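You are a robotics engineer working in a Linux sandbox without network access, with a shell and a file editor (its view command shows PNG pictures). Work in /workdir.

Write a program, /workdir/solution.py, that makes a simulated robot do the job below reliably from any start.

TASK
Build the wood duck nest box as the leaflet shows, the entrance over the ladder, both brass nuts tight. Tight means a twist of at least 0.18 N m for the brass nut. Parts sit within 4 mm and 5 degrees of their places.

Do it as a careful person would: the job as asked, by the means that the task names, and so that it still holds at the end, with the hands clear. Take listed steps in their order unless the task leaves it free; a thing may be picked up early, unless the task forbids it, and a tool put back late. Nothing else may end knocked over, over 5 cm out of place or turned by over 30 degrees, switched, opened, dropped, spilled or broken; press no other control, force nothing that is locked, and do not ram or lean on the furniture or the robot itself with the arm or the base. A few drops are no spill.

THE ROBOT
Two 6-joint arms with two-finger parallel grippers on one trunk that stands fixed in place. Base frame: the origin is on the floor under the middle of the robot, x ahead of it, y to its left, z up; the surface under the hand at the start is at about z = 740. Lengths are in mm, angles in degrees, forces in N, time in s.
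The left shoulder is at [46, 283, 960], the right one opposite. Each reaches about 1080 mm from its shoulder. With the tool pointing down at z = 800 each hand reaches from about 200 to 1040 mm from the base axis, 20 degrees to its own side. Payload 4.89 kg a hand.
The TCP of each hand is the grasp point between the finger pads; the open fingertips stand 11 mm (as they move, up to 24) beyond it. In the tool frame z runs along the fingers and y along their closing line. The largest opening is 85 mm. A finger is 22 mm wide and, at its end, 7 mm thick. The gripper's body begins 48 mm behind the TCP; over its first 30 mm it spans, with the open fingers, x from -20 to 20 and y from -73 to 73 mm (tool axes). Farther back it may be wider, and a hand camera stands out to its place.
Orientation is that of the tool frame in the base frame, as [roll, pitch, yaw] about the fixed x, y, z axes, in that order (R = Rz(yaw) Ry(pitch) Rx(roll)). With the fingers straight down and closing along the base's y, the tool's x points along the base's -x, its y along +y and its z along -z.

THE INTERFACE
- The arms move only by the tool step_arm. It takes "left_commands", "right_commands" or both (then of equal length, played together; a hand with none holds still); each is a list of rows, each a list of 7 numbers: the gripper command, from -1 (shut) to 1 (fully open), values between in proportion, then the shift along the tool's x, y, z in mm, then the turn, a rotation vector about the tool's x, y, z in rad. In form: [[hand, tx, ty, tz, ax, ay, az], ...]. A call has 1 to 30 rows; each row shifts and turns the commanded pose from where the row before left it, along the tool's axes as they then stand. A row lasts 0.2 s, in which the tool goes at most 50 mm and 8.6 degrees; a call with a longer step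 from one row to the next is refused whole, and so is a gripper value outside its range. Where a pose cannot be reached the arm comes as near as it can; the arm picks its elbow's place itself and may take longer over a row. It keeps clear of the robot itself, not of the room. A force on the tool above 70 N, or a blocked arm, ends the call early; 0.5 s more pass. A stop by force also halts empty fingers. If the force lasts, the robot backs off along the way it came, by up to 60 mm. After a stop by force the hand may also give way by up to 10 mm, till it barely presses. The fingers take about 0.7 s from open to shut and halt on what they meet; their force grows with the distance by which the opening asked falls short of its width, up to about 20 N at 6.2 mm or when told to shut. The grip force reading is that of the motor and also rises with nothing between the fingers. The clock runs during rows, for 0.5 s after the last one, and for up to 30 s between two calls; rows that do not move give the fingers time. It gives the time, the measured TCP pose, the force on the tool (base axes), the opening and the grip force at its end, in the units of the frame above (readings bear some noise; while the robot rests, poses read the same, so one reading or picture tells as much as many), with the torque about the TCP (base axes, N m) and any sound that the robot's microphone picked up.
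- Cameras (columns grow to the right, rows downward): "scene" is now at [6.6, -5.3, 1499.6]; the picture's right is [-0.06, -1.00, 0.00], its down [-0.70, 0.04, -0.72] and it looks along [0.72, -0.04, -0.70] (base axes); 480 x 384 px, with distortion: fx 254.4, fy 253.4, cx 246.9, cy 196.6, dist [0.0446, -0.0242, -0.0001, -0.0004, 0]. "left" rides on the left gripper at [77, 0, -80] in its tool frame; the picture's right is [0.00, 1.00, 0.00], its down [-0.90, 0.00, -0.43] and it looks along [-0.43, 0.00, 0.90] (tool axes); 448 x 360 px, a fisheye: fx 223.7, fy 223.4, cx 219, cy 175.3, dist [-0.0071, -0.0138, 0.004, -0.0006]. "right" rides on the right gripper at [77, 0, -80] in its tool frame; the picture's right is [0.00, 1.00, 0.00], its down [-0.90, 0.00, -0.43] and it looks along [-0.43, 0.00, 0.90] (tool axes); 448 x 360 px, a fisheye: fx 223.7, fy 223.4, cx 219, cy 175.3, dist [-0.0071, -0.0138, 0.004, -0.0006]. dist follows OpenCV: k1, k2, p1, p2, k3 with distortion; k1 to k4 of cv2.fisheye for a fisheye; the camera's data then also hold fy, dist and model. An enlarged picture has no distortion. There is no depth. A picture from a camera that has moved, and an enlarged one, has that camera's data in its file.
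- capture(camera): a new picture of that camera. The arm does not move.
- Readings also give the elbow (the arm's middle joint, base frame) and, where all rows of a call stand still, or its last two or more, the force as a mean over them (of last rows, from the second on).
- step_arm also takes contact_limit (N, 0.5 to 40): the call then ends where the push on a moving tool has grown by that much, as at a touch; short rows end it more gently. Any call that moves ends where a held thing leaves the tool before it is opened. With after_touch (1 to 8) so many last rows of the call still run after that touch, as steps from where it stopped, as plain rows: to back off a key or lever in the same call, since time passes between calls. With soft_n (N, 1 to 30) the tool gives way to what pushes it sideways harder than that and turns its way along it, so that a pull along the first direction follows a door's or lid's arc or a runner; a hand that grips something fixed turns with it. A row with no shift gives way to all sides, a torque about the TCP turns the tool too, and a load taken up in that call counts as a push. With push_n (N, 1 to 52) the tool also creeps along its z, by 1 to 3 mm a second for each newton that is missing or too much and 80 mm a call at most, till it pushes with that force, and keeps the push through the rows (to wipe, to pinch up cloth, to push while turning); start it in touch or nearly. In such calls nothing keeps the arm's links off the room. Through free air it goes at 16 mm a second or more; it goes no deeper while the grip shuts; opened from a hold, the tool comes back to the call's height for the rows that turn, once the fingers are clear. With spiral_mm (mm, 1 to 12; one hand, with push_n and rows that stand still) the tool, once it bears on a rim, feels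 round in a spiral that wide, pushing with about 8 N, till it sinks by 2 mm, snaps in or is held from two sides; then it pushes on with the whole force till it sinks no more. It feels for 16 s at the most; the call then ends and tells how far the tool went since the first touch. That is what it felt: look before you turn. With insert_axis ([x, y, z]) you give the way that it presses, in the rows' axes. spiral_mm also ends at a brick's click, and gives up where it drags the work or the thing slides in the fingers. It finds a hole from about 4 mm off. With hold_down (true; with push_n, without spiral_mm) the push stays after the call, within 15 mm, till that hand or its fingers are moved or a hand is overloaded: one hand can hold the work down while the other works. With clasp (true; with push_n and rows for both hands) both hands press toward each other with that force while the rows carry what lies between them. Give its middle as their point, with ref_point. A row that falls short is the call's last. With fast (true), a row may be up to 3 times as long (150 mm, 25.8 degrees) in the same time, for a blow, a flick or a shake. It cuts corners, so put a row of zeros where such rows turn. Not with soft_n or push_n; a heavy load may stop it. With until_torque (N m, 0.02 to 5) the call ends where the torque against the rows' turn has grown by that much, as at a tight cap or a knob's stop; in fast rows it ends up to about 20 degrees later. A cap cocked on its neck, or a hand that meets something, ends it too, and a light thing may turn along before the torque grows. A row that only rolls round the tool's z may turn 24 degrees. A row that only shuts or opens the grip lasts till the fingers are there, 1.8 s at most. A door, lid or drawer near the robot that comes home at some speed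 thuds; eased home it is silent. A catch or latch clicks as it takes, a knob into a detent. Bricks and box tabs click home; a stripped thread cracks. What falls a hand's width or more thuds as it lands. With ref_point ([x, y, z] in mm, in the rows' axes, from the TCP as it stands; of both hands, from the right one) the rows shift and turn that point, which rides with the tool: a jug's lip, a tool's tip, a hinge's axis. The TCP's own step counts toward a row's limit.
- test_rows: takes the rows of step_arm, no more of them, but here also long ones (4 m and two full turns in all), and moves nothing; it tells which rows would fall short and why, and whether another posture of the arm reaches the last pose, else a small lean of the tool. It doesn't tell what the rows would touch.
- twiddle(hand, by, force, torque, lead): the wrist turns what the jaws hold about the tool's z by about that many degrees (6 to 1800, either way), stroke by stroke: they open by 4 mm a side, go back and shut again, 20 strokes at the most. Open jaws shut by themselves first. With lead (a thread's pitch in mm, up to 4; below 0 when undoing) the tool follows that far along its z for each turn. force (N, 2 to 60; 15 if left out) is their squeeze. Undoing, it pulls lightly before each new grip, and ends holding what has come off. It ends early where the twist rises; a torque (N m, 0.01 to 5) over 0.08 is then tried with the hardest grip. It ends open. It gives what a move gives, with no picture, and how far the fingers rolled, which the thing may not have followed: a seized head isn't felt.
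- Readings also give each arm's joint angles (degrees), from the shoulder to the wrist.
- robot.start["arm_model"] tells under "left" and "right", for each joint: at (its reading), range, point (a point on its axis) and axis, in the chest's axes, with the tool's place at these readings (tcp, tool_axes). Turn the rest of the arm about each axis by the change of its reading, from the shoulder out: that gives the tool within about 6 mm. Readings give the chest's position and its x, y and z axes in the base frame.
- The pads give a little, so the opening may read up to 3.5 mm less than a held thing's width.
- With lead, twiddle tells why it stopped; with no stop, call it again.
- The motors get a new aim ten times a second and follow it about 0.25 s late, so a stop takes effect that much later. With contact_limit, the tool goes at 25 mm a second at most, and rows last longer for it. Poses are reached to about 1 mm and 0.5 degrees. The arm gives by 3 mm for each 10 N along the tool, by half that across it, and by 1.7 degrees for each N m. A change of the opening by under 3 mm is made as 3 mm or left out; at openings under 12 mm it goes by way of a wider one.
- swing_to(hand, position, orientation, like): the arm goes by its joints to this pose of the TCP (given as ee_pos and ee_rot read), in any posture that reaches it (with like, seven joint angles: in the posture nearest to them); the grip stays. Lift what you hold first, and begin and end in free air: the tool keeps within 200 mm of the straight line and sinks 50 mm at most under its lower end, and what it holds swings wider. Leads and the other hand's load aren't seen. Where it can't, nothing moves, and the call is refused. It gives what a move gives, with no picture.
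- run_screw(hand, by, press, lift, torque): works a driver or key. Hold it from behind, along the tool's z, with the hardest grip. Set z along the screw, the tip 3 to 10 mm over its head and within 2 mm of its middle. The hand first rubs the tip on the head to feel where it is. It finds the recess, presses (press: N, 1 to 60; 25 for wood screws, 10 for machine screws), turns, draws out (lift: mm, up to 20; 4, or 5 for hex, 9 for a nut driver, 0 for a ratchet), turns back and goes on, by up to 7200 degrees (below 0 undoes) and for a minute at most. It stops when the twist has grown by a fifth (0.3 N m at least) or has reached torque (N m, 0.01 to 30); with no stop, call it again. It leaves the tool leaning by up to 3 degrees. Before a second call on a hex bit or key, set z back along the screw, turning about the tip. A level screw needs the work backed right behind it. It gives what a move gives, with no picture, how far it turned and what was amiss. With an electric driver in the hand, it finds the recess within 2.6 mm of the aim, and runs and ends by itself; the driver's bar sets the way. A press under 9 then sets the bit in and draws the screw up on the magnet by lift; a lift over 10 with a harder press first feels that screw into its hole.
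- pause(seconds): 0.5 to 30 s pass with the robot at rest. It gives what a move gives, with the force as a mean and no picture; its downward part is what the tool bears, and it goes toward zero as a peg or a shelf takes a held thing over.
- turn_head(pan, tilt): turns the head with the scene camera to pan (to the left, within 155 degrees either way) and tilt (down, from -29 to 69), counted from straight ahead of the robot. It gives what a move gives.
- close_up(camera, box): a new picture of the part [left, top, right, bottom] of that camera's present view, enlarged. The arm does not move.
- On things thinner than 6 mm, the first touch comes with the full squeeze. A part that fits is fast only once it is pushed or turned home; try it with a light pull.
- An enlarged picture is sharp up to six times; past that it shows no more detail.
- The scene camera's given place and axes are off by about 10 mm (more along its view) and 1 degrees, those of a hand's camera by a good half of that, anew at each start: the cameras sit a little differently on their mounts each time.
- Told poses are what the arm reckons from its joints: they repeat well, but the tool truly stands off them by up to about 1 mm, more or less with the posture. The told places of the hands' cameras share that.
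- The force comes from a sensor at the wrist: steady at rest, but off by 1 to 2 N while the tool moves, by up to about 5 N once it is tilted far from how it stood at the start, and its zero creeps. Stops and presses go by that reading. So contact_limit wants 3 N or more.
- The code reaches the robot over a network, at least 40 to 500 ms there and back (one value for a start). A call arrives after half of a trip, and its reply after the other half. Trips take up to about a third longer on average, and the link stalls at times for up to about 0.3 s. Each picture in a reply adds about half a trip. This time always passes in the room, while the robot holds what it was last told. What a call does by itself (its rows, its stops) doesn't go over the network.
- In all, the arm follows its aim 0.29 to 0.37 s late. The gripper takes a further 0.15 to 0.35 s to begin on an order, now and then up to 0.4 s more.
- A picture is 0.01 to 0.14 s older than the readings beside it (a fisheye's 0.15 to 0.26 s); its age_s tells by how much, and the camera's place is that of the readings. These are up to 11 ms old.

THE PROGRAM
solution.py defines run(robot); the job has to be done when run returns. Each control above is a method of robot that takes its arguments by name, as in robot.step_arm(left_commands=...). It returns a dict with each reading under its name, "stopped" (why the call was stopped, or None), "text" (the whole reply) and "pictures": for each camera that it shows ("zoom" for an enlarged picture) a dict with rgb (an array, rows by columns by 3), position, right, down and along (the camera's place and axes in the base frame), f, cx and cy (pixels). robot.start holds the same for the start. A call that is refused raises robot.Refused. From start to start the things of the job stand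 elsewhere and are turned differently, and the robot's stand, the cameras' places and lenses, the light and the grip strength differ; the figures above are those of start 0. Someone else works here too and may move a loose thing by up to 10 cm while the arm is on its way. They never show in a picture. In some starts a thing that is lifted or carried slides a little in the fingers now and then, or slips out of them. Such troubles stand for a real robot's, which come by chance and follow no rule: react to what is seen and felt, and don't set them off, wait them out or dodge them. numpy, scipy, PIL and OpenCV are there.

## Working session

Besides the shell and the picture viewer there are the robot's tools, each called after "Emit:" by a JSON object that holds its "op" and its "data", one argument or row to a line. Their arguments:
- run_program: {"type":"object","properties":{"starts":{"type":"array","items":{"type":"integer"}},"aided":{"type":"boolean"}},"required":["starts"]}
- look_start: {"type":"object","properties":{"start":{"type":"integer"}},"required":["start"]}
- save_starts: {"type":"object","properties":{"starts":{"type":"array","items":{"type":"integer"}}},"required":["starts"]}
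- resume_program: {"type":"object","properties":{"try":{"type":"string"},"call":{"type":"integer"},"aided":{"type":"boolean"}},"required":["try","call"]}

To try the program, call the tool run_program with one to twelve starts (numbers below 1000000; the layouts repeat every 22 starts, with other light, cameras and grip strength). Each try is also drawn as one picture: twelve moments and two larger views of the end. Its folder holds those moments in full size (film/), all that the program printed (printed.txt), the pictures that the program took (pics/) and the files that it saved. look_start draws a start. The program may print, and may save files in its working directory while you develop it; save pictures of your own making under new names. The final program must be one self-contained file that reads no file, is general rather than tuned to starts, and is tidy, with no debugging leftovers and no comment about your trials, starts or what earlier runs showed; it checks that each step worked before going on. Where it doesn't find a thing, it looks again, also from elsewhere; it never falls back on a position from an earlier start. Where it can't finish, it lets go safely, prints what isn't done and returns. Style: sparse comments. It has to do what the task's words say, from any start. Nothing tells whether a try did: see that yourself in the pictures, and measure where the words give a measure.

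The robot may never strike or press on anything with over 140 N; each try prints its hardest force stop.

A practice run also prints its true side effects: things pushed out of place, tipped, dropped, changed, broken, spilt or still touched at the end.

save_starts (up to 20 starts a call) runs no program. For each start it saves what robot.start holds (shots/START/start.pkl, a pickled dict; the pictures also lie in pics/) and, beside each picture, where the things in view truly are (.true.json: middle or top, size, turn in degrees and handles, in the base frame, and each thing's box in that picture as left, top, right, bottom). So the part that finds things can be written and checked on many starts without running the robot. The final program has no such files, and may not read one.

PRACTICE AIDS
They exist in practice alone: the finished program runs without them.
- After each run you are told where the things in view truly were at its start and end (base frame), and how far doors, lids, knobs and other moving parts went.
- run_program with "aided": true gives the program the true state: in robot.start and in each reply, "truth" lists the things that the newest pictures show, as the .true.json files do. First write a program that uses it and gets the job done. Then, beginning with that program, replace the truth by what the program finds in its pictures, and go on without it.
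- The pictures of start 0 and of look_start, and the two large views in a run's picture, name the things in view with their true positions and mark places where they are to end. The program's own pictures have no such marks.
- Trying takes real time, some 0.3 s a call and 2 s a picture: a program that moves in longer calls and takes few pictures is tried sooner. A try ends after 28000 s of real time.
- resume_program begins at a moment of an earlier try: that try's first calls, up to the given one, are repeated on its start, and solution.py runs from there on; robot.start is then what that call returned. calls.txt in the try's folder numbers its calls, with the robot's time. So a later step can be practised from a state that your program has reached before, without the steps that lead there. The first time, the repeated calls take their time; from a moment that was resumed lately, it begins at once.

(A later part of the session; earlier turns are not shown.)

```bash
cd /workdir; wc -l src/*.py; cat src/i_job.py
```

```text
   95 src/a_geometry.py
  177 src/b_shapes.py
  267 src/c_vision.py
  154 src/d_finding.py
  167 src/d_seek.py
  146 src/e_arms.py
  182 src/f_rig.py
  100 src/g_grips.py
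  292 src/h_bench.py
  460 src/i_job.py
 2040 total


# ---------------------------------------------------------------- the job

TIGHT = 0.3  # N m
LEAD_IN = 5.0  # height over the batten at which a nut meets the thread


def either_way(place):
    return [place, place @ rot("z", 180)]


class Job(Bench):
    """The box's axes are the floor's: the ladder and the entrance are on its +y side."""

    def __init__(self, robot):
        super().__init__(robot)
        self.box, self.nearer, self.nuts, self.studs = None, None, {}, {}

    def steps(self):
        yield "finding the parts", self.begin
        yield "the ladder", self.ladder
        yield "bringing the floor within reach", lambda: self.slide(self.site())
        yield "standing the ladder upright", self.plumb
        yield "bringing the roof within reach", self.gather
        for layer in range(3):
            for hand in ("left", "right"):
                name = "front" if hand == "left" else "back"
                yield f"{name} wall {layer + 1}", functools.partial(self.wall, hand, layer)
            for hand in ("right", "left"):
                yield f"a side wall {layer + 1}", functools.partial(self.side_wall, hand, layer)
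        for hand in HANDS:
            yield f"the {hand} top board", functools.partial(self.top_board, hand)
        for side in (1, -1):
            yield "a roof half", functools.partial(self.roof, side)
        yield "the batten", self.batten
        for hand in ("right", "left"):
            yield f"the {hand} nut", functools.partial(self.nut, hand)

    # -- making room

    def begin(self):
        self.survey()
        self.box, = self.parts(FLOOR)
        self.nearer = HANDS[int(self.lane[1, 3] < 0)]
        self.nuts = dict(zip(HANDS, sorted(self.parts(NUT), key=lambda nut: -nut.pose[1, 3])))

    def put_aside(self, hand):
        """Takes a nut out of the lane, to lie beyond the rack on the side of the arm that will screw it on."""
        nut, y = self.nuts[hand], self.lane[1, 3]
        stud = apply(self.site(), (0, SIDE[hand] * WALL, 0))

        def plan():
            for side in np.copysign(1, stud[1]) * np.array([1, -1]):
                bounds = sorted(y + side * d for d in (520, 640))
                spots = self.free_spots(nut, NUT.half, (self.area[0] + 50, 900, *bounds), [0], 8)[:4]
                goals = [spot @ rot("z", yaw) for spot in spots for yaw in (0, 90, 180, 270)]
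                chosen = self.plan(nut, NUT_GRIPS, goals)
                if chosen:
                    return chosen
            return None

        def attempt():
            if abs(nut.pose[1, 3] - y) < 250:
                chosen = self.with_room(plan) if nut.level else self.bring_near(nut, plan)
                self.take(nut, chosen)
                self.set_down(chosen.hand, chosen.goal)

        try:
            self.persist(nut, attempt)
        except Unseen as why:
            print(f"{why}: it may show once the racks are empty")
            self.things.remove(nut)
        except GiveUp as why:
            print(f"{why}: it stays where it lies for now")

    def with_room(self, plan):
        """Gives the plan; where there is none, first slides the floor to where there is one."""
        chosen, start = plan(), self.box.pose
        if chosen:
            return chosen
        poses = [self.lane @ flat(x, y, 0, yaw) for x in (120, 160, 200, 240) for y in (0, -30, 30)
                 for yaw in (0, 90, -90, 180)]
        for pose in sorted(poses, key=lambda p: np.dot(apart(start, p), (1, 2))):
            self.box.pose = pose
            chosen = plan()
            self.box.pose = start
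            if chosen and self.slideway(pose) is not None:
                self.slide(pose)
                break
        chosen = plan()
        if chosen is None:
            raise Failed("no grip is within reach")
        return chosen

    def slideway(self, goal):
        """Poses by which the floor can slide to the goal, or None."""
        start = self.box.pose
        turn = wrap(yaw_of(goal) - yaw_of(start))
        yaws = yaw_of(start) + np.linspace(0, turn, 2 + int(abs(turn) / 6))
        spots = apply(self.lane, grid((-80, 330, -100, 101), 0, 10))
        poses = np.array([rot("z", yaw) for yaw in yaws]) + np.zeros(spots.shape[:2] + (1, 1, 1))
        poses[..., :3, 3] = spots[:, :, None]
        obstacles = self.obstacles([self.box, self.table])
        free = np.array([Boxes.of(solid(125, 125, 0, 74), row.reshape(-1, 4, 4)).distance(obstacles) for row in poses])
        free = free.reshape(poses.shape[:3])
        cells, poses, free = np.argwhere(free > 3), poses[free > 3], free[free > 3]
        tree = cKDTree(cells)
        graph = tree.sparse_distance_matrix(tree, 1.8, output_type="coo_matrix")
        graph.data *= 1 + (14 / free[graph.col]) ** 2
        first, last = (int((np.linalg.norm(poses[:, :2, 3] - M[:2, 3], axis=1) + 15 * np.abs(cells[:, 2] - k)).argmin())
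                       for M, k in ((start, 0), (goal, len(yaws) - 1)))
        nodes = shortest(graph, first, last)
        if nodes is None or apart(poses[first], start)[0] > 25 or apart(poses[last], goal)[0] > 25:
            return None
        way = np.r_[[[*start[:3, 3], yaws[0]]], np.c_[poses[nodes, :3, 3], yaws[cells[nodes, 2]]], [[*goal[:3, 3], yaws[-1]]]]
        for _ in range(3):
            way[1:-1] = (way[:-2] + way[1:-1] + way[2:]) / 3
        return np.array([flat(*pose) for pose in way])

    def haul(self, path):
        """The grip that takes the floor furthest along the path, and the poses that it covers."""
        own, obstacles = Boxes.of(self.box.shape, np.eye(4)), self.obstacles([self.box, self.table])
        options, opening = [], FLOOR_GRIPS.opening
        for hand in HANDS:
            costs = FLOOR_GRIPS.costs + self.access(hand, path[0] @ FLOOR_GRIPS.poses, HOVER, opening, obstacles)
            for grip, cost in zip(FLOOR_GRIPS.poses[costs < np.inf], costs[costs < np.inf]):
                tools = path @ grip
                room = np.minimum(*(self.arms[hand].joints(shift(z=z) @ tools)[1] for z in (0, HOVER)))
                options.append((np.r_[room > 5, False].argmin() - 1.5 * cost, hand, grip, cost, room))
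        best, merit = None, -np.inf
        for hope, hand, grip, cost, room in sorted(options, key=lambda option: -option[0]):
            if hope <= merit:
                break
            bulk = self.bulk(hand, path @ grip, opening)
            count = np.r_[(room > 5) & (bulk.distance(obstacles) > 8) & (bulk.within(path).distance(own) > 6), False].argmin()
            if count > 1 and count - 1.5 * cost > merit:
                best, merit = Plan(hand, FLOOR_GRIPS, grip, path[:count]), count - 1.5 * cost
        return best

    def slide(self, goal):
        def attempt():
            path = self.slideway(goal)
            plan = None if path is None else self.haul(path)
            if plan is None:
                raise Failed("the floor can't be slid into place")
            self.take(self.box, plan)
            stopped = self.play(plan.hand, paced(plan.goal @ self.held[plan.hand][1], 14, 4), rest=1)
            self.put_down(plan.hand)
            if stopped:
                raise Missing("the floor was held up")
            self.confirm(plan.hand, self.box)

        for _ in range(8):
            distance, angle = apart(self.box.pose, goal)
            if distance < 7 and angle < 3:
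                return
            self.persist(self.box, attempt)
        raise Failed("the floor does not follow the hand")

    def site(self):
        y = self.lane[1, 3]
        return flat(self.area[0] + 115, y - np.clip(0.4 * y, 0, 36), TABLE, 0)

    def bring_near(self, body, plan):
        """Gives the plan; where there is none, first lays or stands the body where there is one."""
        for _ in range(6):
            chosen = plan()
            if chosen:
                return chosen
            standing = functools.partial(self.relay, body, either_side_up(body.kind), plan)
            relay = standing()
            if not relay and body.kind.colour in ("cedar", "brass"):
                relay = self.relay(body, tipped(body.kind), standing)
            if relay:
                self.take(body, relay)
                self.set_down(relay.hand, relay.goal)
            else:
                self.draw(body)
        raise Failed(f"the {body.name} can't be brought to its place")

    def relay(self, body, attitudes, plan):
        """A way to put the body down at a place from which the plan works, or None."""
        start, goals, tried = body.pose, self.places(body, attitudes), set()
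        if body.kind is NUT and not self.parts(ROOF):
            goals += [self.box.pose @ flat(-105, 0, RIDGE + 12, yaw) for yaw in range(0, 360, 60)]
        options = [option for grips in HOLDS[body.name] for option in self.plans(body, grips, goals, margin=1)]
        for _, relay in sorted(options, key=lambda option: option[0] + apart(option[1].goal, self.lane)[0] / 150):
            spot = (*relay.goal[:2, 3].round(), round(yaw_of(relay.goal)) % (body.kind.period or 1))
            if spot in tried or len(tried) >= 60:
                continue
            tried.add(spot)
            body.pose = relay.goal
            body.face_up()
            works, body.pose = plan(), start
            if works and self.route(relay.hand, raised(start @ relay.grip, HOVER), shift(z=35) @ relay.goal @ relay.grip,
                                    relay.grips.width, (body, relay.grip), self.obstacles([body])):
                return relay
        return None

    def ease(self, body, obstacles):
        """The cost of getting hold of the body, or at least of pressing on it."""
        return min((grips.costs + self.access(hand, body.pose @ grips.poses, HOVER, grips.opening, obstacles)).min(initial=np.inf)
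                   for hand in HANDS for grips in HOLDS[body.name] + [presses(body)])

    def gather(self):
        """Draws out the parts that the finished box would put out of reach."""
        boards = [board for rack in self.racks.values() for board in rack.boards]
        tower = Boxes.of(solid(125, 125, 0, RIDGE + STUD), self.box.pose)

        def attempt(body):
            for _ in range(3):
                later = Boxes.join([self.obstacles([body, self.table] + boards), tower])
                if self.ease(body, later) < np.inf or self.ease(body, self.obstacles([body, self.table])) == np.inf:
                    return
                self.draw(body, later)

        for part in self.parts(ROOF) + self.parts(BATTEN):
            self.persist(part, functools.partial(attempt, part))

    def draw(self, body, later=None):
        """Presses on a flat part and draws it to where it is easier to get at, now or among the later obstacles."""
        obstacles, touches, best = self.obstacles([body, self.table]), presses(body), (np.inf,)
        tools = body.pose @ touches.poses
        first = {hand: touches.costs + self.access(hand, tools, 30, touches.opening, obstacles) for hand in HANDS}
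        for x, y in itertools.product(range(0, -161, -40), range(-200, 201, 50)):
            way = between(np.eye(4), shift(x, y), 8)
            free = Boxes.of(body.shape, way @ body.pose).distance(obstacles)
            if math.hypot(x, y) < 30 or free.min() < min(free[0] - 0.5, 12) or free[-1] < 12:
                continue
            after = min(self.ease(body.at(way[-1] @ body.pose), later or obstacles), 40) + (math.hypot(x, y) + x) / 80
            for hand in HANDS:
                total = after + first[hand] + np.max(
                    [self.access(hand, M @ tools, 30, touches.opening, obstacles) for M in way[2::2]], axis=0)
                if total.min(initial=np.inf) < best[0]:
                    best = total.min(), hand, touches.poses[total.argmin()], way[-1]
        if best[0] == np.inf:
            raise Failed(f"the {body.name} is out of reach")
        _, hand, touch, move = best
        self.call_up(hand)
        self.go(hand, shift(z=30) @ body.pose @ touch, touches.opening)
        self.confirm(hand, body)
        self.line(hand, shift(z=-6) @ body.pose @ touch, 10, contact_limit=5)
        self.press(hand, 8)
        self.line(hand, move @ self.tool(hand), 6, push_n=8, insert_axis=self.downward(hand))
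        body.pose = move @ body.pose
        self.line(hand, shift(z=30) @ self.tool(hand), 20)
        self.line(hand, shift(z=30) @ body.pose @ touch, 20, rest=1)
        self.confirm(hand, body)

    # -- building

    def downward(self, hand):
        return [float(v) for v in -self.tool(hand)[2, :3]]

    def press(self, hand, force, **options):
        return self.play(hand, [self.tool(hand)], rest=3, push_n=force, insert_axis=self.downward(hand), **options)

    def sight(self, view):
        """Where the box shows in the view; its known place follows while it is bare, or if it has been moved."""
        others = [b for b in self.things if b is not self.box]
        for extent in (0, 104):
            shown = self.box.at(self.box.pose)
            if extent:
                sweep(view, shown, others, x=steps(extent, 4), y=steps(extent, 4), yaw=steps(4, 2))
            share, count = fit([view], {shown: [2, 2, 0, 0, 0, 0.7]}, others, reach=4)[shown]
            moved = np.dot(apart(shown.pose, self.box.pose), (1, 2)) > 4.5
            if share > 0.6 and count > 150 and moved or share > 0.5 and self.box.shape is FLOOR.shape:
                self.box.pose = shown.pose
            if share > 0.45 or count < 150:
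                return shown.pose if apart(shown.pose, self.box.pose)[0] < 3 else self.box.pose
        return self.box.pose

    def seat(self, hand, goal, entry, spiral):
        """Lowers the held part from the height where it enters; tells whether it went home."""
        body, grip = self.held[hand]
        self.line(hand, shift(z=entry + 6) @ goal @ grip, 10, rest=1)
        self.line(hand, shift(z=-5) @ goal @ grip, 10, contact_limit=6)
        home = goal[2, 3] + min(6, entry / 2)
        if body.pose[2, 3] > home:
            self.press(hand, 8, spiral_mm=spiral)
        elif body.pose[2, 3] > goal[2, 3] + 2.5:
            self.press(hand, 8)
        if body.pose[2, 3] > home:
            return False
        body.pose = shift(z=goal[2, 3] - body.pose[2, 3]) @ body.pose
        self.held[hand] = body, inv(body.pose) @ self.tool(hand)
        return True

    def fit_in(self, hand, place, entry, lift, aside):
        """Carries the held part beside its place, measures both and lowers it home."""
        body = self.held[hand][0]
        for trust, spiral in ((1 if body.kind is NUT else 0.5, 4), (1, 6), (0, 8), (0.5, 10)):
            known, over = self.box.pose, shift(*aside) @ self.box.pose @ place
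            self.go(hand, over @ self.held[hand][1], by=[raised(self.tool(hand), lift)])
            shown = self.sight(self.measure(hand))
            goal = between(self.box.pose, shown, [trust])[0] @ place
            if apart(known, self.box.pose)[0] < 12 and self.seat(hand, goal, entry, spiral):
                return
            lift = max(over[2, 3] - body.pose[2, 3], 0)
        raise Failed(f"the {body.name} does not go home")

    def offset(self, body, places):
        """The place that the body sits in and how it lies off it (box axes), or None."""
        pose = inv(self.box.pose) @ body.pose
        place = min(places, key=lambda p: apart(p, pose)[1])
        middle = apply(place, body.centre)
        off = pose @ inv(place)
        moved = apply(off, middle) - middle
        if np.linalg.norm(moved / (5, 5, 3.5)) > (2 if body.kind is LADDER else 1) or apart(place, pose)[1] > 5:
            return None
        return place, shift(*middle) @ flat(*moved[:2], 0, yaw_of(off)) @ shift(*-middle)

    def install(self, body, grips, places, entry, lift=HOVER, aside=(0, 0)):
        """Makes the body part of the box, in one of the places (box axes); gives how it lies off that."""
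        def plan():
            return self.plan(body, grips, [self.box.pose @ p for p in places], lift, max(entry + 15, HOVER))

        def attempt():
            if self.offset(body, places):
                return
            chosen = self.with_room(plan) if body.kind is LADDER and body.level else self.bring_near(body, plan)
            hand, place = chosen.hand, inv(self.box.pose) @ chosen.goal
            self.take(body, chosen)
            self.fit_in(hand, place, entry, lift, (*aside, entry + 15))
            self.release(hand)
            spread = [1.5, 1.5, 0.7, 0.5, 0.3, 0.5]
            share = fit([self.look(hand, WHOLE)], {body: spread}, self.things, reach=4)[body][0]
            if share < 0.55 or not self.offset(body, places):
                raise Missing(f"the {body.name} is not seen in its place")

        self.persist(body, attempt)
        place, off = self.offset(body, places)
        self.things.remove(body)
        self.box.shape += body.shape.at(place if body.kind is LADDER else off @ place)
        return off

    def ladder(self):
        for hand in sorted(HANDS, key=lambda h: abs(self.nuts[h].pose[1, 3] - self.lane[1, 3])):
            self.put_aside(hand)
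        self.install(self.parts(LADDER)[0], LADDER_GRIPS, [place @ ON_END for place in either_way(FOOT)], 25)

    def plumb(self):
        """The ladder can come to rest leaning in its socket; a pinch across its top rights it."""
        plan = self.plan(self.box, PLUMB_GRIPS, [self.box.pose])
        if plan is None:
            raise Failed("the ladder's top is out of reach")
        hand, self.ajar[plan.hand] = plan.hand, PLUMB_GRIPS.opening
        self.call_up(hand)
        self.go(hand, shift(z=HOVER) @ self.box.pose @ plan.grip, PLUMB_GRIPS.opening)
        for _ in range(4):
            view, floor = self.look(hand, WHOLE), Body.of(FLOOR, self.box.pose)
            ladder = Body("ladder", STANDING, floor.pose @ FOOT)
            sweep(view, ladder, [floor], roll=steps(5, 0.5))
            found = fit([view], {ladder: [1, 1, 0, 2, 0.3, 0.5], floor: [2, 2, 0, 0, 0, 1]}, reach=3)
            if found[floor][0] > 0.6:
                self.box.pose = between(self.box.pose, floor.pose, [0.5])[0]
            middle = apply(inv(floor.pose @ FOOT) @ ladder.pose, 100 * UP)
            if found[ladder][0] > 0.5 and abs(middle[1]) < 2.2:
                return
            if not self.line(hand, floor.pose @ plan.grip, 10, rest=1, contact_limit=4):
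                self.grip(hand, 0)
            self.release(hand)
        raise Failed("the ladder does not stand upright")

    def next_board(self, hand, kind):
        return next(b for b in self.racks[hand].boards if b in self.things and b.kind is kind)

    def wall(self, hand, layer):
        board = self.next_board(hand, ENTRANCE if (hand, layer) == ("left", 2) else BOARD)
        place = shift(0, SIDE[hand] * WALL, PLATE + layer * HEIGHT)
        self.install(board, WALL_GRIPS, either_way(place), 55, HEIGHT + 15, (0, 18 * SIDE[hand]))

    def side_wall(self, hand, layer):
        place = flat(WALL if hand == self.nearer else -WALL, 0, PLATE + (layer + 0.5) * HEIGHT, 90)
        self.install(self.next_board(hand, BOARD), WALL_GRIPS, either_way(place), 55, HEIGHT + 15, (-18, 0))

    def top_board(self, hand):
        board, place = self.next_board(hand, TOP_BOARD), shift(0, SIDE[hand] * WALL, PLATE + 3 * HEIGHT)
        off = self.install(board, TOP_GRIPS, either_way(place), 55, 70, (0, 18 * SIDE[hand]))
        self.studs[hand] = (off @ place)[:2, 3]

    def onto_pegs(self, body, grips, place, entry, aside=(0, 0)):
        """Installs a part where the top boards truly stand, and learns from it where their studs are."""
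        front, back = self.studs["left"], self.studs["right"]
        crown = flat(*(front + back) / 2, 0, math.degrees(math.atan2(back[0] - front[0], front[1] - back[1])))
        off = self.install(body, grips, either_way(crown @ place), entry, HOVER, aside)
        for hand in HANDS:
            self.studs[hand] = (self.studs[hand] + (off @ crown @ shift(y=SIDE[hand] * WALL))[:2, 3]) / 2

    def roof(self, side):
        half = max(self.parts(ROOF), key=lambda roof: SIDE[self.nearer] * roof.pose[1, 3])
        self.onto_pegs(half, ROOF_GRIPS, flat(side * DOWEL, 0, RIDGE, 90), 18, (10 * side, 0))

    def batten(self):
        self.onto_pegs(self.parts(BATTEN)[0], BATTEN_GRIPS, flat(0, 0, RIDGE + 12, 90), 25)

    def nut(self, side):
        nut, thread = self.nuts[side], shift(*self.studs[side], RIDGE + 24 + LEAD_IN)
        if nut not in self.things:
            self.things.append(self.search(nut, nut.pose))

        def plan():
            return self.plan(nut, UPRIGHT_GRIPS, [self.box.pose @ thread @ rot("z", a) for a in range(0, 360, 60)], drop=16)

        def attempt():
            chosen = self.bring_near(nut, plan)
            hand, place, tool = chosen.hand, inv(self.box.pose) @ chosen.goal, chosen.goal @ chosen.grip
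            inward = unit((self.arms[hand].base - tool[:3, 3]) * (1, 1, 0))
            self.take(nut, chosen)
            self.fit_in(hand, place, 8, HOVER, 8 * inward - 26 * tool[:3, 0] + 20 * UP)
            self.tighten(hand, chosen.grip)

        self.persist(nut, attempt)
        self.things.remove(nut)
        self.box.shape += nut.shape.at(shift(z=-LEAD_IN) @ thread)

    def tighten(self, hand, grip):
        """Takes a fresh grip on the nut that sits on its stud, and runs it down."""
        nut, self.held[hand] = self.held[hand][0], None
        self.grip(hand, self.ajar[hand])
        self.line(hand, levelled(nut.pose, nut.pose[2, 3]) @ grip, 10, rest=1, contact_limit=4)
        turned, tight = 0, False
        for _ in range(6):
            tight = "torque asked" in str(self.call("twiddle", hand=hand, by=1800, lead=1, torque=TIGHT))
            turned += self.state.get("fingers rolled", 0)
            if tight or self.gap(hand) < 10:
                break
        cocked = tight and turned < 720
        if cocked:
            self.call("twiddle", hand=hand, by=-turned - 180, lead=-1)
        self.release(hand, shift(z=22) @ self.tool(hand))
        if cocked or not tight:
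            raise Missing("the nut did not run down its thread")

    def clear_hands(self):
        for hand in HANDS:
            with contextlib.suppress(Failed):
                if self.held[hand]:
                    self.put_down(hand)
            with contextlib.suppress(Failed):
                if self.held[hand]:
                    self.line(hand, shift(z=TABLE - self.tool(hand)[2, 3]) @ self.tool(hand), 10, contact_limit=4)
                    self.release(hand)
            with contextlib.suppress(Failed):
                self.park(hand)


def run(robot):
    job = Job(robot)
    to_do = list(job.steps())
    try:
        while to_do:
            to_do[0][1]()
            to_do.pop(0)
    except Failed as why:
        print(f"Stopped: {why}. Not done: {', '.join(name for name, _ in to_do)}.")
    else:
        print("The nest box is built and both nuts are tight.")
    job.clear_hands()
```

```bash
cd /workdir; cat src/h_bench.py
```

```text
# ---------------------------------------------------------------- the workbench

class Missing(Failed):
    """The part is not where it was seen."""


class GiveUp(Failed):
    """Trying again is of no use."""


class Unseen(GiveUp):
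    """The part shows nowhere."""


class Bench(Rig):
    """Finds, picks up and puts down the things on the table."""

    def __init__(self, robot):
        super().__init__(robot)
        self.lane, self.area, self.racks, self.ajar = None, None, {}, {}

    def parts(self, kind):
        return [b for b in self.things if b.kind is kind]

    def park(self, hand):
        home = shift(480, 620 * SIDE[hand], 1130) @ DOWN
        if apart(self.tool(hand), home)[0] > 10:
            self.go(hand, home)

    def call_up(self, hand):
        self.park(HANDS[hand == "left"])

    # -- looking round

    def survey(self):
        self.things = [Body("kit", solid(400, 900, 0, 170), shift(950, 0, TABLE))]
        for hand in HANDS:
            self.park(hand)
        scene = self.look("scene")
        racks = Body("racks", together(full_rack(s).at(shift(y=s * RACK_SIDE)) for s in (1, -1)), shift(740, 0, TABLE))
        sweep(scene, racks, x=steps(120, 4), y=steps(260, 4), yaw=steps(1.5, 1.5))
        sweep(scene, racks, x=steps(48, 4), y=steps(48, 4), z=steps(32, 8), yaw=steps(3, 1))
        fit([scene], {racks: [10, 10, 10, 1, 1, 1]})
        self.lane = shift(*racks.pose[:2, 3], TABLE)
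        views = []
        for hand in HANDS:
            views += self.survey_rack(hand)
        racks.pose = self.lane = shift(*np.mean([self.racks[h].pose[:3, 3] for h in HANDS], axis=0))
        x, y = self.lane[:2, 3]
        zooms = [self.look_at("scene", apply(self.lane, rectangle(250, 230, 40).edges[:, 0] + (60, side, 0)))
                 for side in (0, 400, -400)]
        if calibrate(zooms, racks, [0.3, 0.3, 0, 0, 0, 0]):
            views += zooms
        learn_grey(zooms, (x - 140, x + 460, y - 600, y + 600))
        hand = HANDS[int(y < 0)]
        self.go(hand, flat(x - 10, y, 1100, -90 * SIDE[hand]) @ DOWN)
        views.append(self.look(hand, WIDE))
        self.things = [b for h in HANDS for b in [self.racks[h]] + self.racks[h].boards]
        self.area = x - 180, x + 510, y - 660, y + 660
        for kind in (FLOOR, ROOF, ROOF, BATTEN, LADDER, NUT, NUT):
            self.things.append(find(views, self.area, kind, self.things)
                               or self.search(Body.of(kind, self.lane), self.lane))
        self.area = find_table([scene], (x - 340, x + 760, y - 850, y + 850), self.things)
        leaflet = find_leaflet([scene], (x + 160, x + 700, *self.area[2:]), self.things)
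        self.things += [leaflet] if leaflet else []

    def survey_rack(self, hand):
        """Measures a rack with that hand's camera, and the camera's mount with it."""
        side, views = SIDE[hand], []
        stations = ((-40, 260, 390, -90, 0, 0), (20, 335, 310, 0, 10, 10), (-20, 470, 390, 85, 0, 0))
        for back in (0, 45):
            for x, y, z, yaw, tilt, margin in stations:
                self.go(hand, self.lane @ flat(x - back, side * y, z + back, side * yaw) @ rot("y", tilt) @ DOWN)
                views.append(self.look(hand, [99 + margin, 20, 339 - margin, 220]))
            rack = self.racks[hand] = Body("rack", full_rack(side), self.lane @ shift(y=side * RACK_SIDE))
            if calibrate(views, rack, [20, 20, 0, 0, 0, 1]):
                break
        else:
            raise Failed(f"the {hand} rack was not found")
        self.park(hand)
        x, y = self.lane[:2, 3]
        learn_grey(views, (x - 140, x + 460, y - 600, y + 600))
        kinds = [ENTRANCE if hand == "left" else BOARD] + [BOARD] * 5 + [TOP_BOARD]
        rack.shape, rack.boards = RACK, [Body.of(kind, rack.pose @ slot(side, k)) for k, kind in enumerate(kinds)]
        return views

    def viewpoint(self, spot, used):
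        """A hand and a pose from which its camera sees the spot, away from the places used; or None."""
        ray = unit(CAMERA[:3, :3] @ (0, -0.3, 1))
        turns = [rot("z", yaw) @ rot("y", tilt) @ DOWN for yaw in range(0, 360, 30) for tilt in (0, 15, 35, -20, -45)]
        tools = np.array([shift(*spot) @ turn @ shift(*(-CAMERA[:3, 3] - away * ray))
                          for turn in turns for away in (380, 290)])
        eyes = (tools @ CAMERA)[:, :3, 3]
        worse = (sum((np.linalg.norm(eyes - eye, axis=1) < 150) * 10.0 for eye in used) - eyes[:, 2] / 50
                 + (first_hit(eyes, spot - eyes, self.things) < 0.75) * 12.0)
        costs = {hand: self.access(hand, tools, 0, 85, self.obstacles(), 25) + worse for hand in HANDS}
        hand = min(HANDS, key=lambda h: costs[h].min() + (apart(self.tool(h), shift(*spot))[0]) / 300)
        return (hand, tools[costs[hand].argmin()]) if np.isfinite(costs[hand].min()) else None

    def look_round(self, spot, used, closely=False):
        views = []
        for _ in range(3):
            chosen = self.viewpoint(spot, used)
            if chosen:
                hand, pose = chosen
                used.append((pose @ CAMERA)[:3, 3])
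                with contextlib.suppress(Failed):
                    self.call_up(hand)
                    self.go(hand, pose)
                    views.append(self.look_at(hand, spot + 35 * FRAME) if closely else self.look(hand, WIDE))
        return views

    def search(self, body, around):
        """Looks for the body in one place after another, beginning where it is expected."""
        others = [b for b in self.things if b is not body]
        near, far, right, left = self.area
        spots = [(x, y) for x in (near + 150, near + 430) for y in np.linspace(right + 150, left - 150, 4)]
        spots.sort(key=lambda spot: np.linalg.norm(spot - around[:2, 3]))
        used = []
        for x, y in [around[:2, 3]] * 2 + spots:
            ground = 2000 - min(first_hit(np.array([x, y, 2000]), -UP[None], others)[0], 2000 - TABLE)
            spot = np.array([x, y, ground + 20])
            views = self.look_round(spot, used)
            found = views and seek(views, body, others, self.area, spot)
            if found and body.kind is NUT:
                spot = apply(body.pose, body.centre)
                views = self.look_round(spot, [], closely=True)
                found = views and seek(views, body, others, self.area, spot, closely=True)
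            if found:
                return body
        raise Unseen(f"the {body.name} was not found")

    # -- choosing a grip

    def access(self, hand, tools, rise, gap, obstacles, margin=2.5):
        """The cost of working at these tool poses and rising from them; inf where the arm can't."""
        way = np.array([raised(tools, z) for z in np.linspace(0, rise, 1 + math.ceil(rise / 30))]
                       + [tools @ shift(z=-min(rise, HOVER))])
        room = self.arms[hand].joints(way)[1].min(0)
        cost, ok = np.full(len(tools), np.inf), (room > 5) & (tools[:, 2, 2] < -0.25)
        if ok.any():
            free = self.clearance(hand, way[:, ok].reshape(-1, 4, 4), gap, obstacles).reshape(len(way), -1).min(0)
            bulk, fingers = self.bulk(hand, tools[ok], gap), len(fingers_shape(gap).poses)
            height = (bulk.centre - bulk.extent())[..., 2] - TABLE
            free = np.minimum(free, height[:, :-fingers].min(1) - 5) * (height.min(1) > 0)
            cost[ok] = np.where(free > margin, 12 / room[ok] + 12 / np.maximum(free, 1), np.inf)
        for pose in self.shunned:
            near = np.linalg.norm(way[..., :3, 3] - pose[:3, 3], axis=-1).min(0) < 30
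            cost += 8 * (near & ((tools[:, :3, :3] * pose[:3, :3]).sum((1, 2)) > 2.9))
        return cost + 2.5 * (1 + tools[:, 2, 2]) + 12 * np.maximum(tools[:, 2, 2] + 0.7, 0)

    def plans(self, body, grips, goals, lift=HOVER, drop=HOVER, margin=2.5):
        """For each goal that the body can be carried to, the cost and the best plan."""
        obstacles, goals, best = self.obstacles([body, self.table]), np.reshape(goals, (-1, 4, 4)), {}
        for hand in HANDS:
            costs = grips.costs + self.access(hand, body.pose @ grips.poses, lift, grips.opening, obstacles, margin)
            pairs = np.argwhere((goals[:, 2, :3] @ grips.poses[:, :3, 2].T < -0.25) & (costs < np.inf))
            ends, holds = np.random.default_rng(0).permutation(pairs)[:9000].T
            totals = costs[holds] + self.access(hand, goals[ends] @ grips.poses[holds], drop, grips.opening, obstacles)
            for cost, end, hold in zip(totals, ends, holds):
                if cost < best.get(end, [np.inf])[0]:
                    best[end] = cost, Plan(hand, grips, grips.poses[hold], goals[end])
        return list(best.values())

    def plan(self, body, grips, goals, lift=HOVER, drop=HOVER):
        """The best way to carry the body to one of the goals, or None."""
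        return min(self.plans(body, grips, goals, lift, drop), key=lambda option: option[0], default=(0, None))[1]

    def free_spots(self, body, half, area, yaws, cell):
        """Poses on the table at which such an outline lies well clear of all but the body, the roomiest first."""
        near, far, right, left = self.area
        poses = np.array([flat(*p, yaw) for p in grid(area, TABLE, cell).reshape(-1, 3) for yaw in yaws])
        room = Boxes.of(solid(*np.add(half, 12), 0, 100), poses)
        low, high = (room.centre - room.extent())[:, 0], (room.centre + room.extent())[:, 0]
        free = np.min([room.distance(self.obstacles([body, self.table])), low[:, 0] - near, far - high[:, 0],
                       low[:, 1] - right, left - high[:, 1]], axis=0)
        return [poses[k] for k in np.argsort(-free.round(-1), kind="stable") if free[k] > 3]

    def places(self, body, attitudes):
        """Free places on the near part of the table for the body in these attitudes, with its turns."""
        half = np.abs(apply(attitudes[0], body.shape.edges)).max((0, 1))[:2]
        near, _, right, left = self.area
        spots = self.free_spots(body, half, (near + 80, 1000, right + 80, left - 60), range(0, body.kind.period or 30, 30), 40)
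        return [spot @ rot("z", turn) @ attitude for spot in spots[::len(spots) // 150 + 1]
                for turn in range(0, 360, body.kind.period or 90) for attitude in attitudes]

    # -- handling

    def confirm(self, hand, body):
        """Measures the body from where the hand stands."""
        view, start = self.look_at(hand, apply(body.pose, body.shape.edges.reshape(-1, 3))), body.pose
        spread = [3, 3, 0, 0, 0, 1.5 * (body.kind is not NUT)] if body.level else [1, 1, 1, 0.5, 0.5, 0.5]
        share, count = fit([view], {body: spread}, self.things, reach=4)[body]
        if share < (0.36 if body.kind is FLOOR else 0.55) or count < 12:
            body.pose = start
            raise Missing(f"the {body.name} is not where it was")

    def take(self, body, plan):
        hand, grips = plan.hand, plan.grips
        hover = inv(body.pose) @ raised(body.pose @ plan.grip, HOVER)
        room = Boxes.of(fingers_shape(grips.opening), hover[None]).distance(Boxes.of(body.shape, np.eye(4)))[0]
        if room < (grips.opening - grips.width) / 2 + 1:
            hover = plan.grip @ shift(z=-HOVER)
        self.call_up(hand)
        self.go(hand, body.pose @ hover, grips.opening)
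        self.confirm(hand, body)
        target = body.pose @ plan.grip
        self.line(hand, body.pose @ between(hover, plan.grip, [0.4])[0], 15)
        self.line(hand, target, 10, rest=1, contact_limit=6)
        if self.tool(hand)[2, 3] > target[2, 3] + 3 or abs(self.grip(hand, 0) - grips.width + 1) > 3.5:
            self.shunned.append(target)
            self.grip(hand, grips.opening)
            self.line(hand, body.pose @ hover)
            raise Missing(f"the {hand} hand missed the {body.name}")
        grip = inv(body.pose) @ self.tool(hand)
        grip[:3, 3] += grip[:3, 1] * ((plan.grip[:3, 3] - grip[:3, 3]) @ grip[:3, 1])
        self.held[hand], self.ajar[hand] = (body, grip), grips.opening

    def measure(self, hand):
        """Measures how the part lies in the fingers, where it may have slid or turned; gives the view."""
        (body, grip), view, tool = self.held[hand], self.look(hand, WHOLE), self.tool(hand)
        others, merit = [b for b in self.things if b is not body], 0.3
        held = Body(body.name, body.shape.at(inv(grip)), tool)
        slid = dict(x=steps(14, 2), z=steps(18, 2), pitch=steps(12, 2))
        swung = dict(roll=steps(14, 2), pitch=steps(36, 3), yaw=steps(14, 2))
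        for ranges in ({}, slid, swung):
            held.pose = tool
            if ranges:
                sweep(view, held, others, **ranges)
            share = fit([view], {held: [2, 0.7, 2, 0.6, 2, 0.6]}, others, reach=4)[held][0]
            if share > merit:
                body.pose, merit = held.pose @ inv(grip), share + 0.08
            if share > (0.6 if body.kind is NUT else 0.75):
                break
        self.held[hand] = body, inv(body.pose) @ tool
        return view

    def release(self, hand, away=None):
        self.held[hand] = None
        self.grip(hand, self.ajar[hand])
        self.line(hand, self.tool(hand) @ shift(z=-HOVER) if away is None else away, 20, rest=1)

    def set_down(self, hand, goal):
        """Stands or lays the held part at the goal."""
        body = self.held[hand][0]
        unsure = body.kind.colour == "cedar"
        self.line(hand, raised(self.tool(hand), HOVER), 15, rest=1)
        if unsure:
            self.measure(hand)
        self.go(hand, shift(z=35) @ goal @ self.held[hand][1])
        if unsure:
            self.measure(hand)
            self.line(hand, shift(z=15) @ goal @ self.held[hand][1], 10, rest=1)
        self.line(hand, shift(z=-2) @ goal @ self.held[hand][1], 10, contact_limit=4)
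        self.release(hand, raised(self.tool(hand), HOVER))
        body.pose = goal
        body.face_up()
        self.confirm(hand, body)

    def put_down(self, hand):
        """Gets rid of what the hand holds, on a free place of the table."""
        body, grip = self.held[hand]
        if body.kind is FLOOR:
            body.pose = levelled(body.pose, TABLE)
            return self.release(hand)
        goals = np.array(self.places(body, either_side_up(body.kind))).reshape(-1, 4, 4)
        costs = self.access(hand, goals @ grip, HOVER, self.ajar[hand], self.obstacles([body, self.table]))
        if not np.isfinite(costs).any():
            raise Failed(f"there is no room to put the {body.name} down")
        return self.set_down(hand, goals[costs.argmin()])

    def persist(self, body, action):
        """Does the action; after a mishap frees the hands, finds the body anew and begins again."""
        self.shunned = []
        for _ in range(8):
            rest, mishap = body.pose, None
            try:
                for hand in HANDS:
                    if self.held[hand]:
                        self.put_down(hand)
                return action()
            except GiveUp:
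                raise
            except Failed as trouble:
                print(f"{trouble}: trying again")
                mishap = trouble
            if not any(self.held.values()):
                around, body.pose = body.pose, rest if isinstance(mishap, Lost) else body.pose
                self.search(body, around)
        raise GiveUp(f"the {body.name} could not be handled")
```

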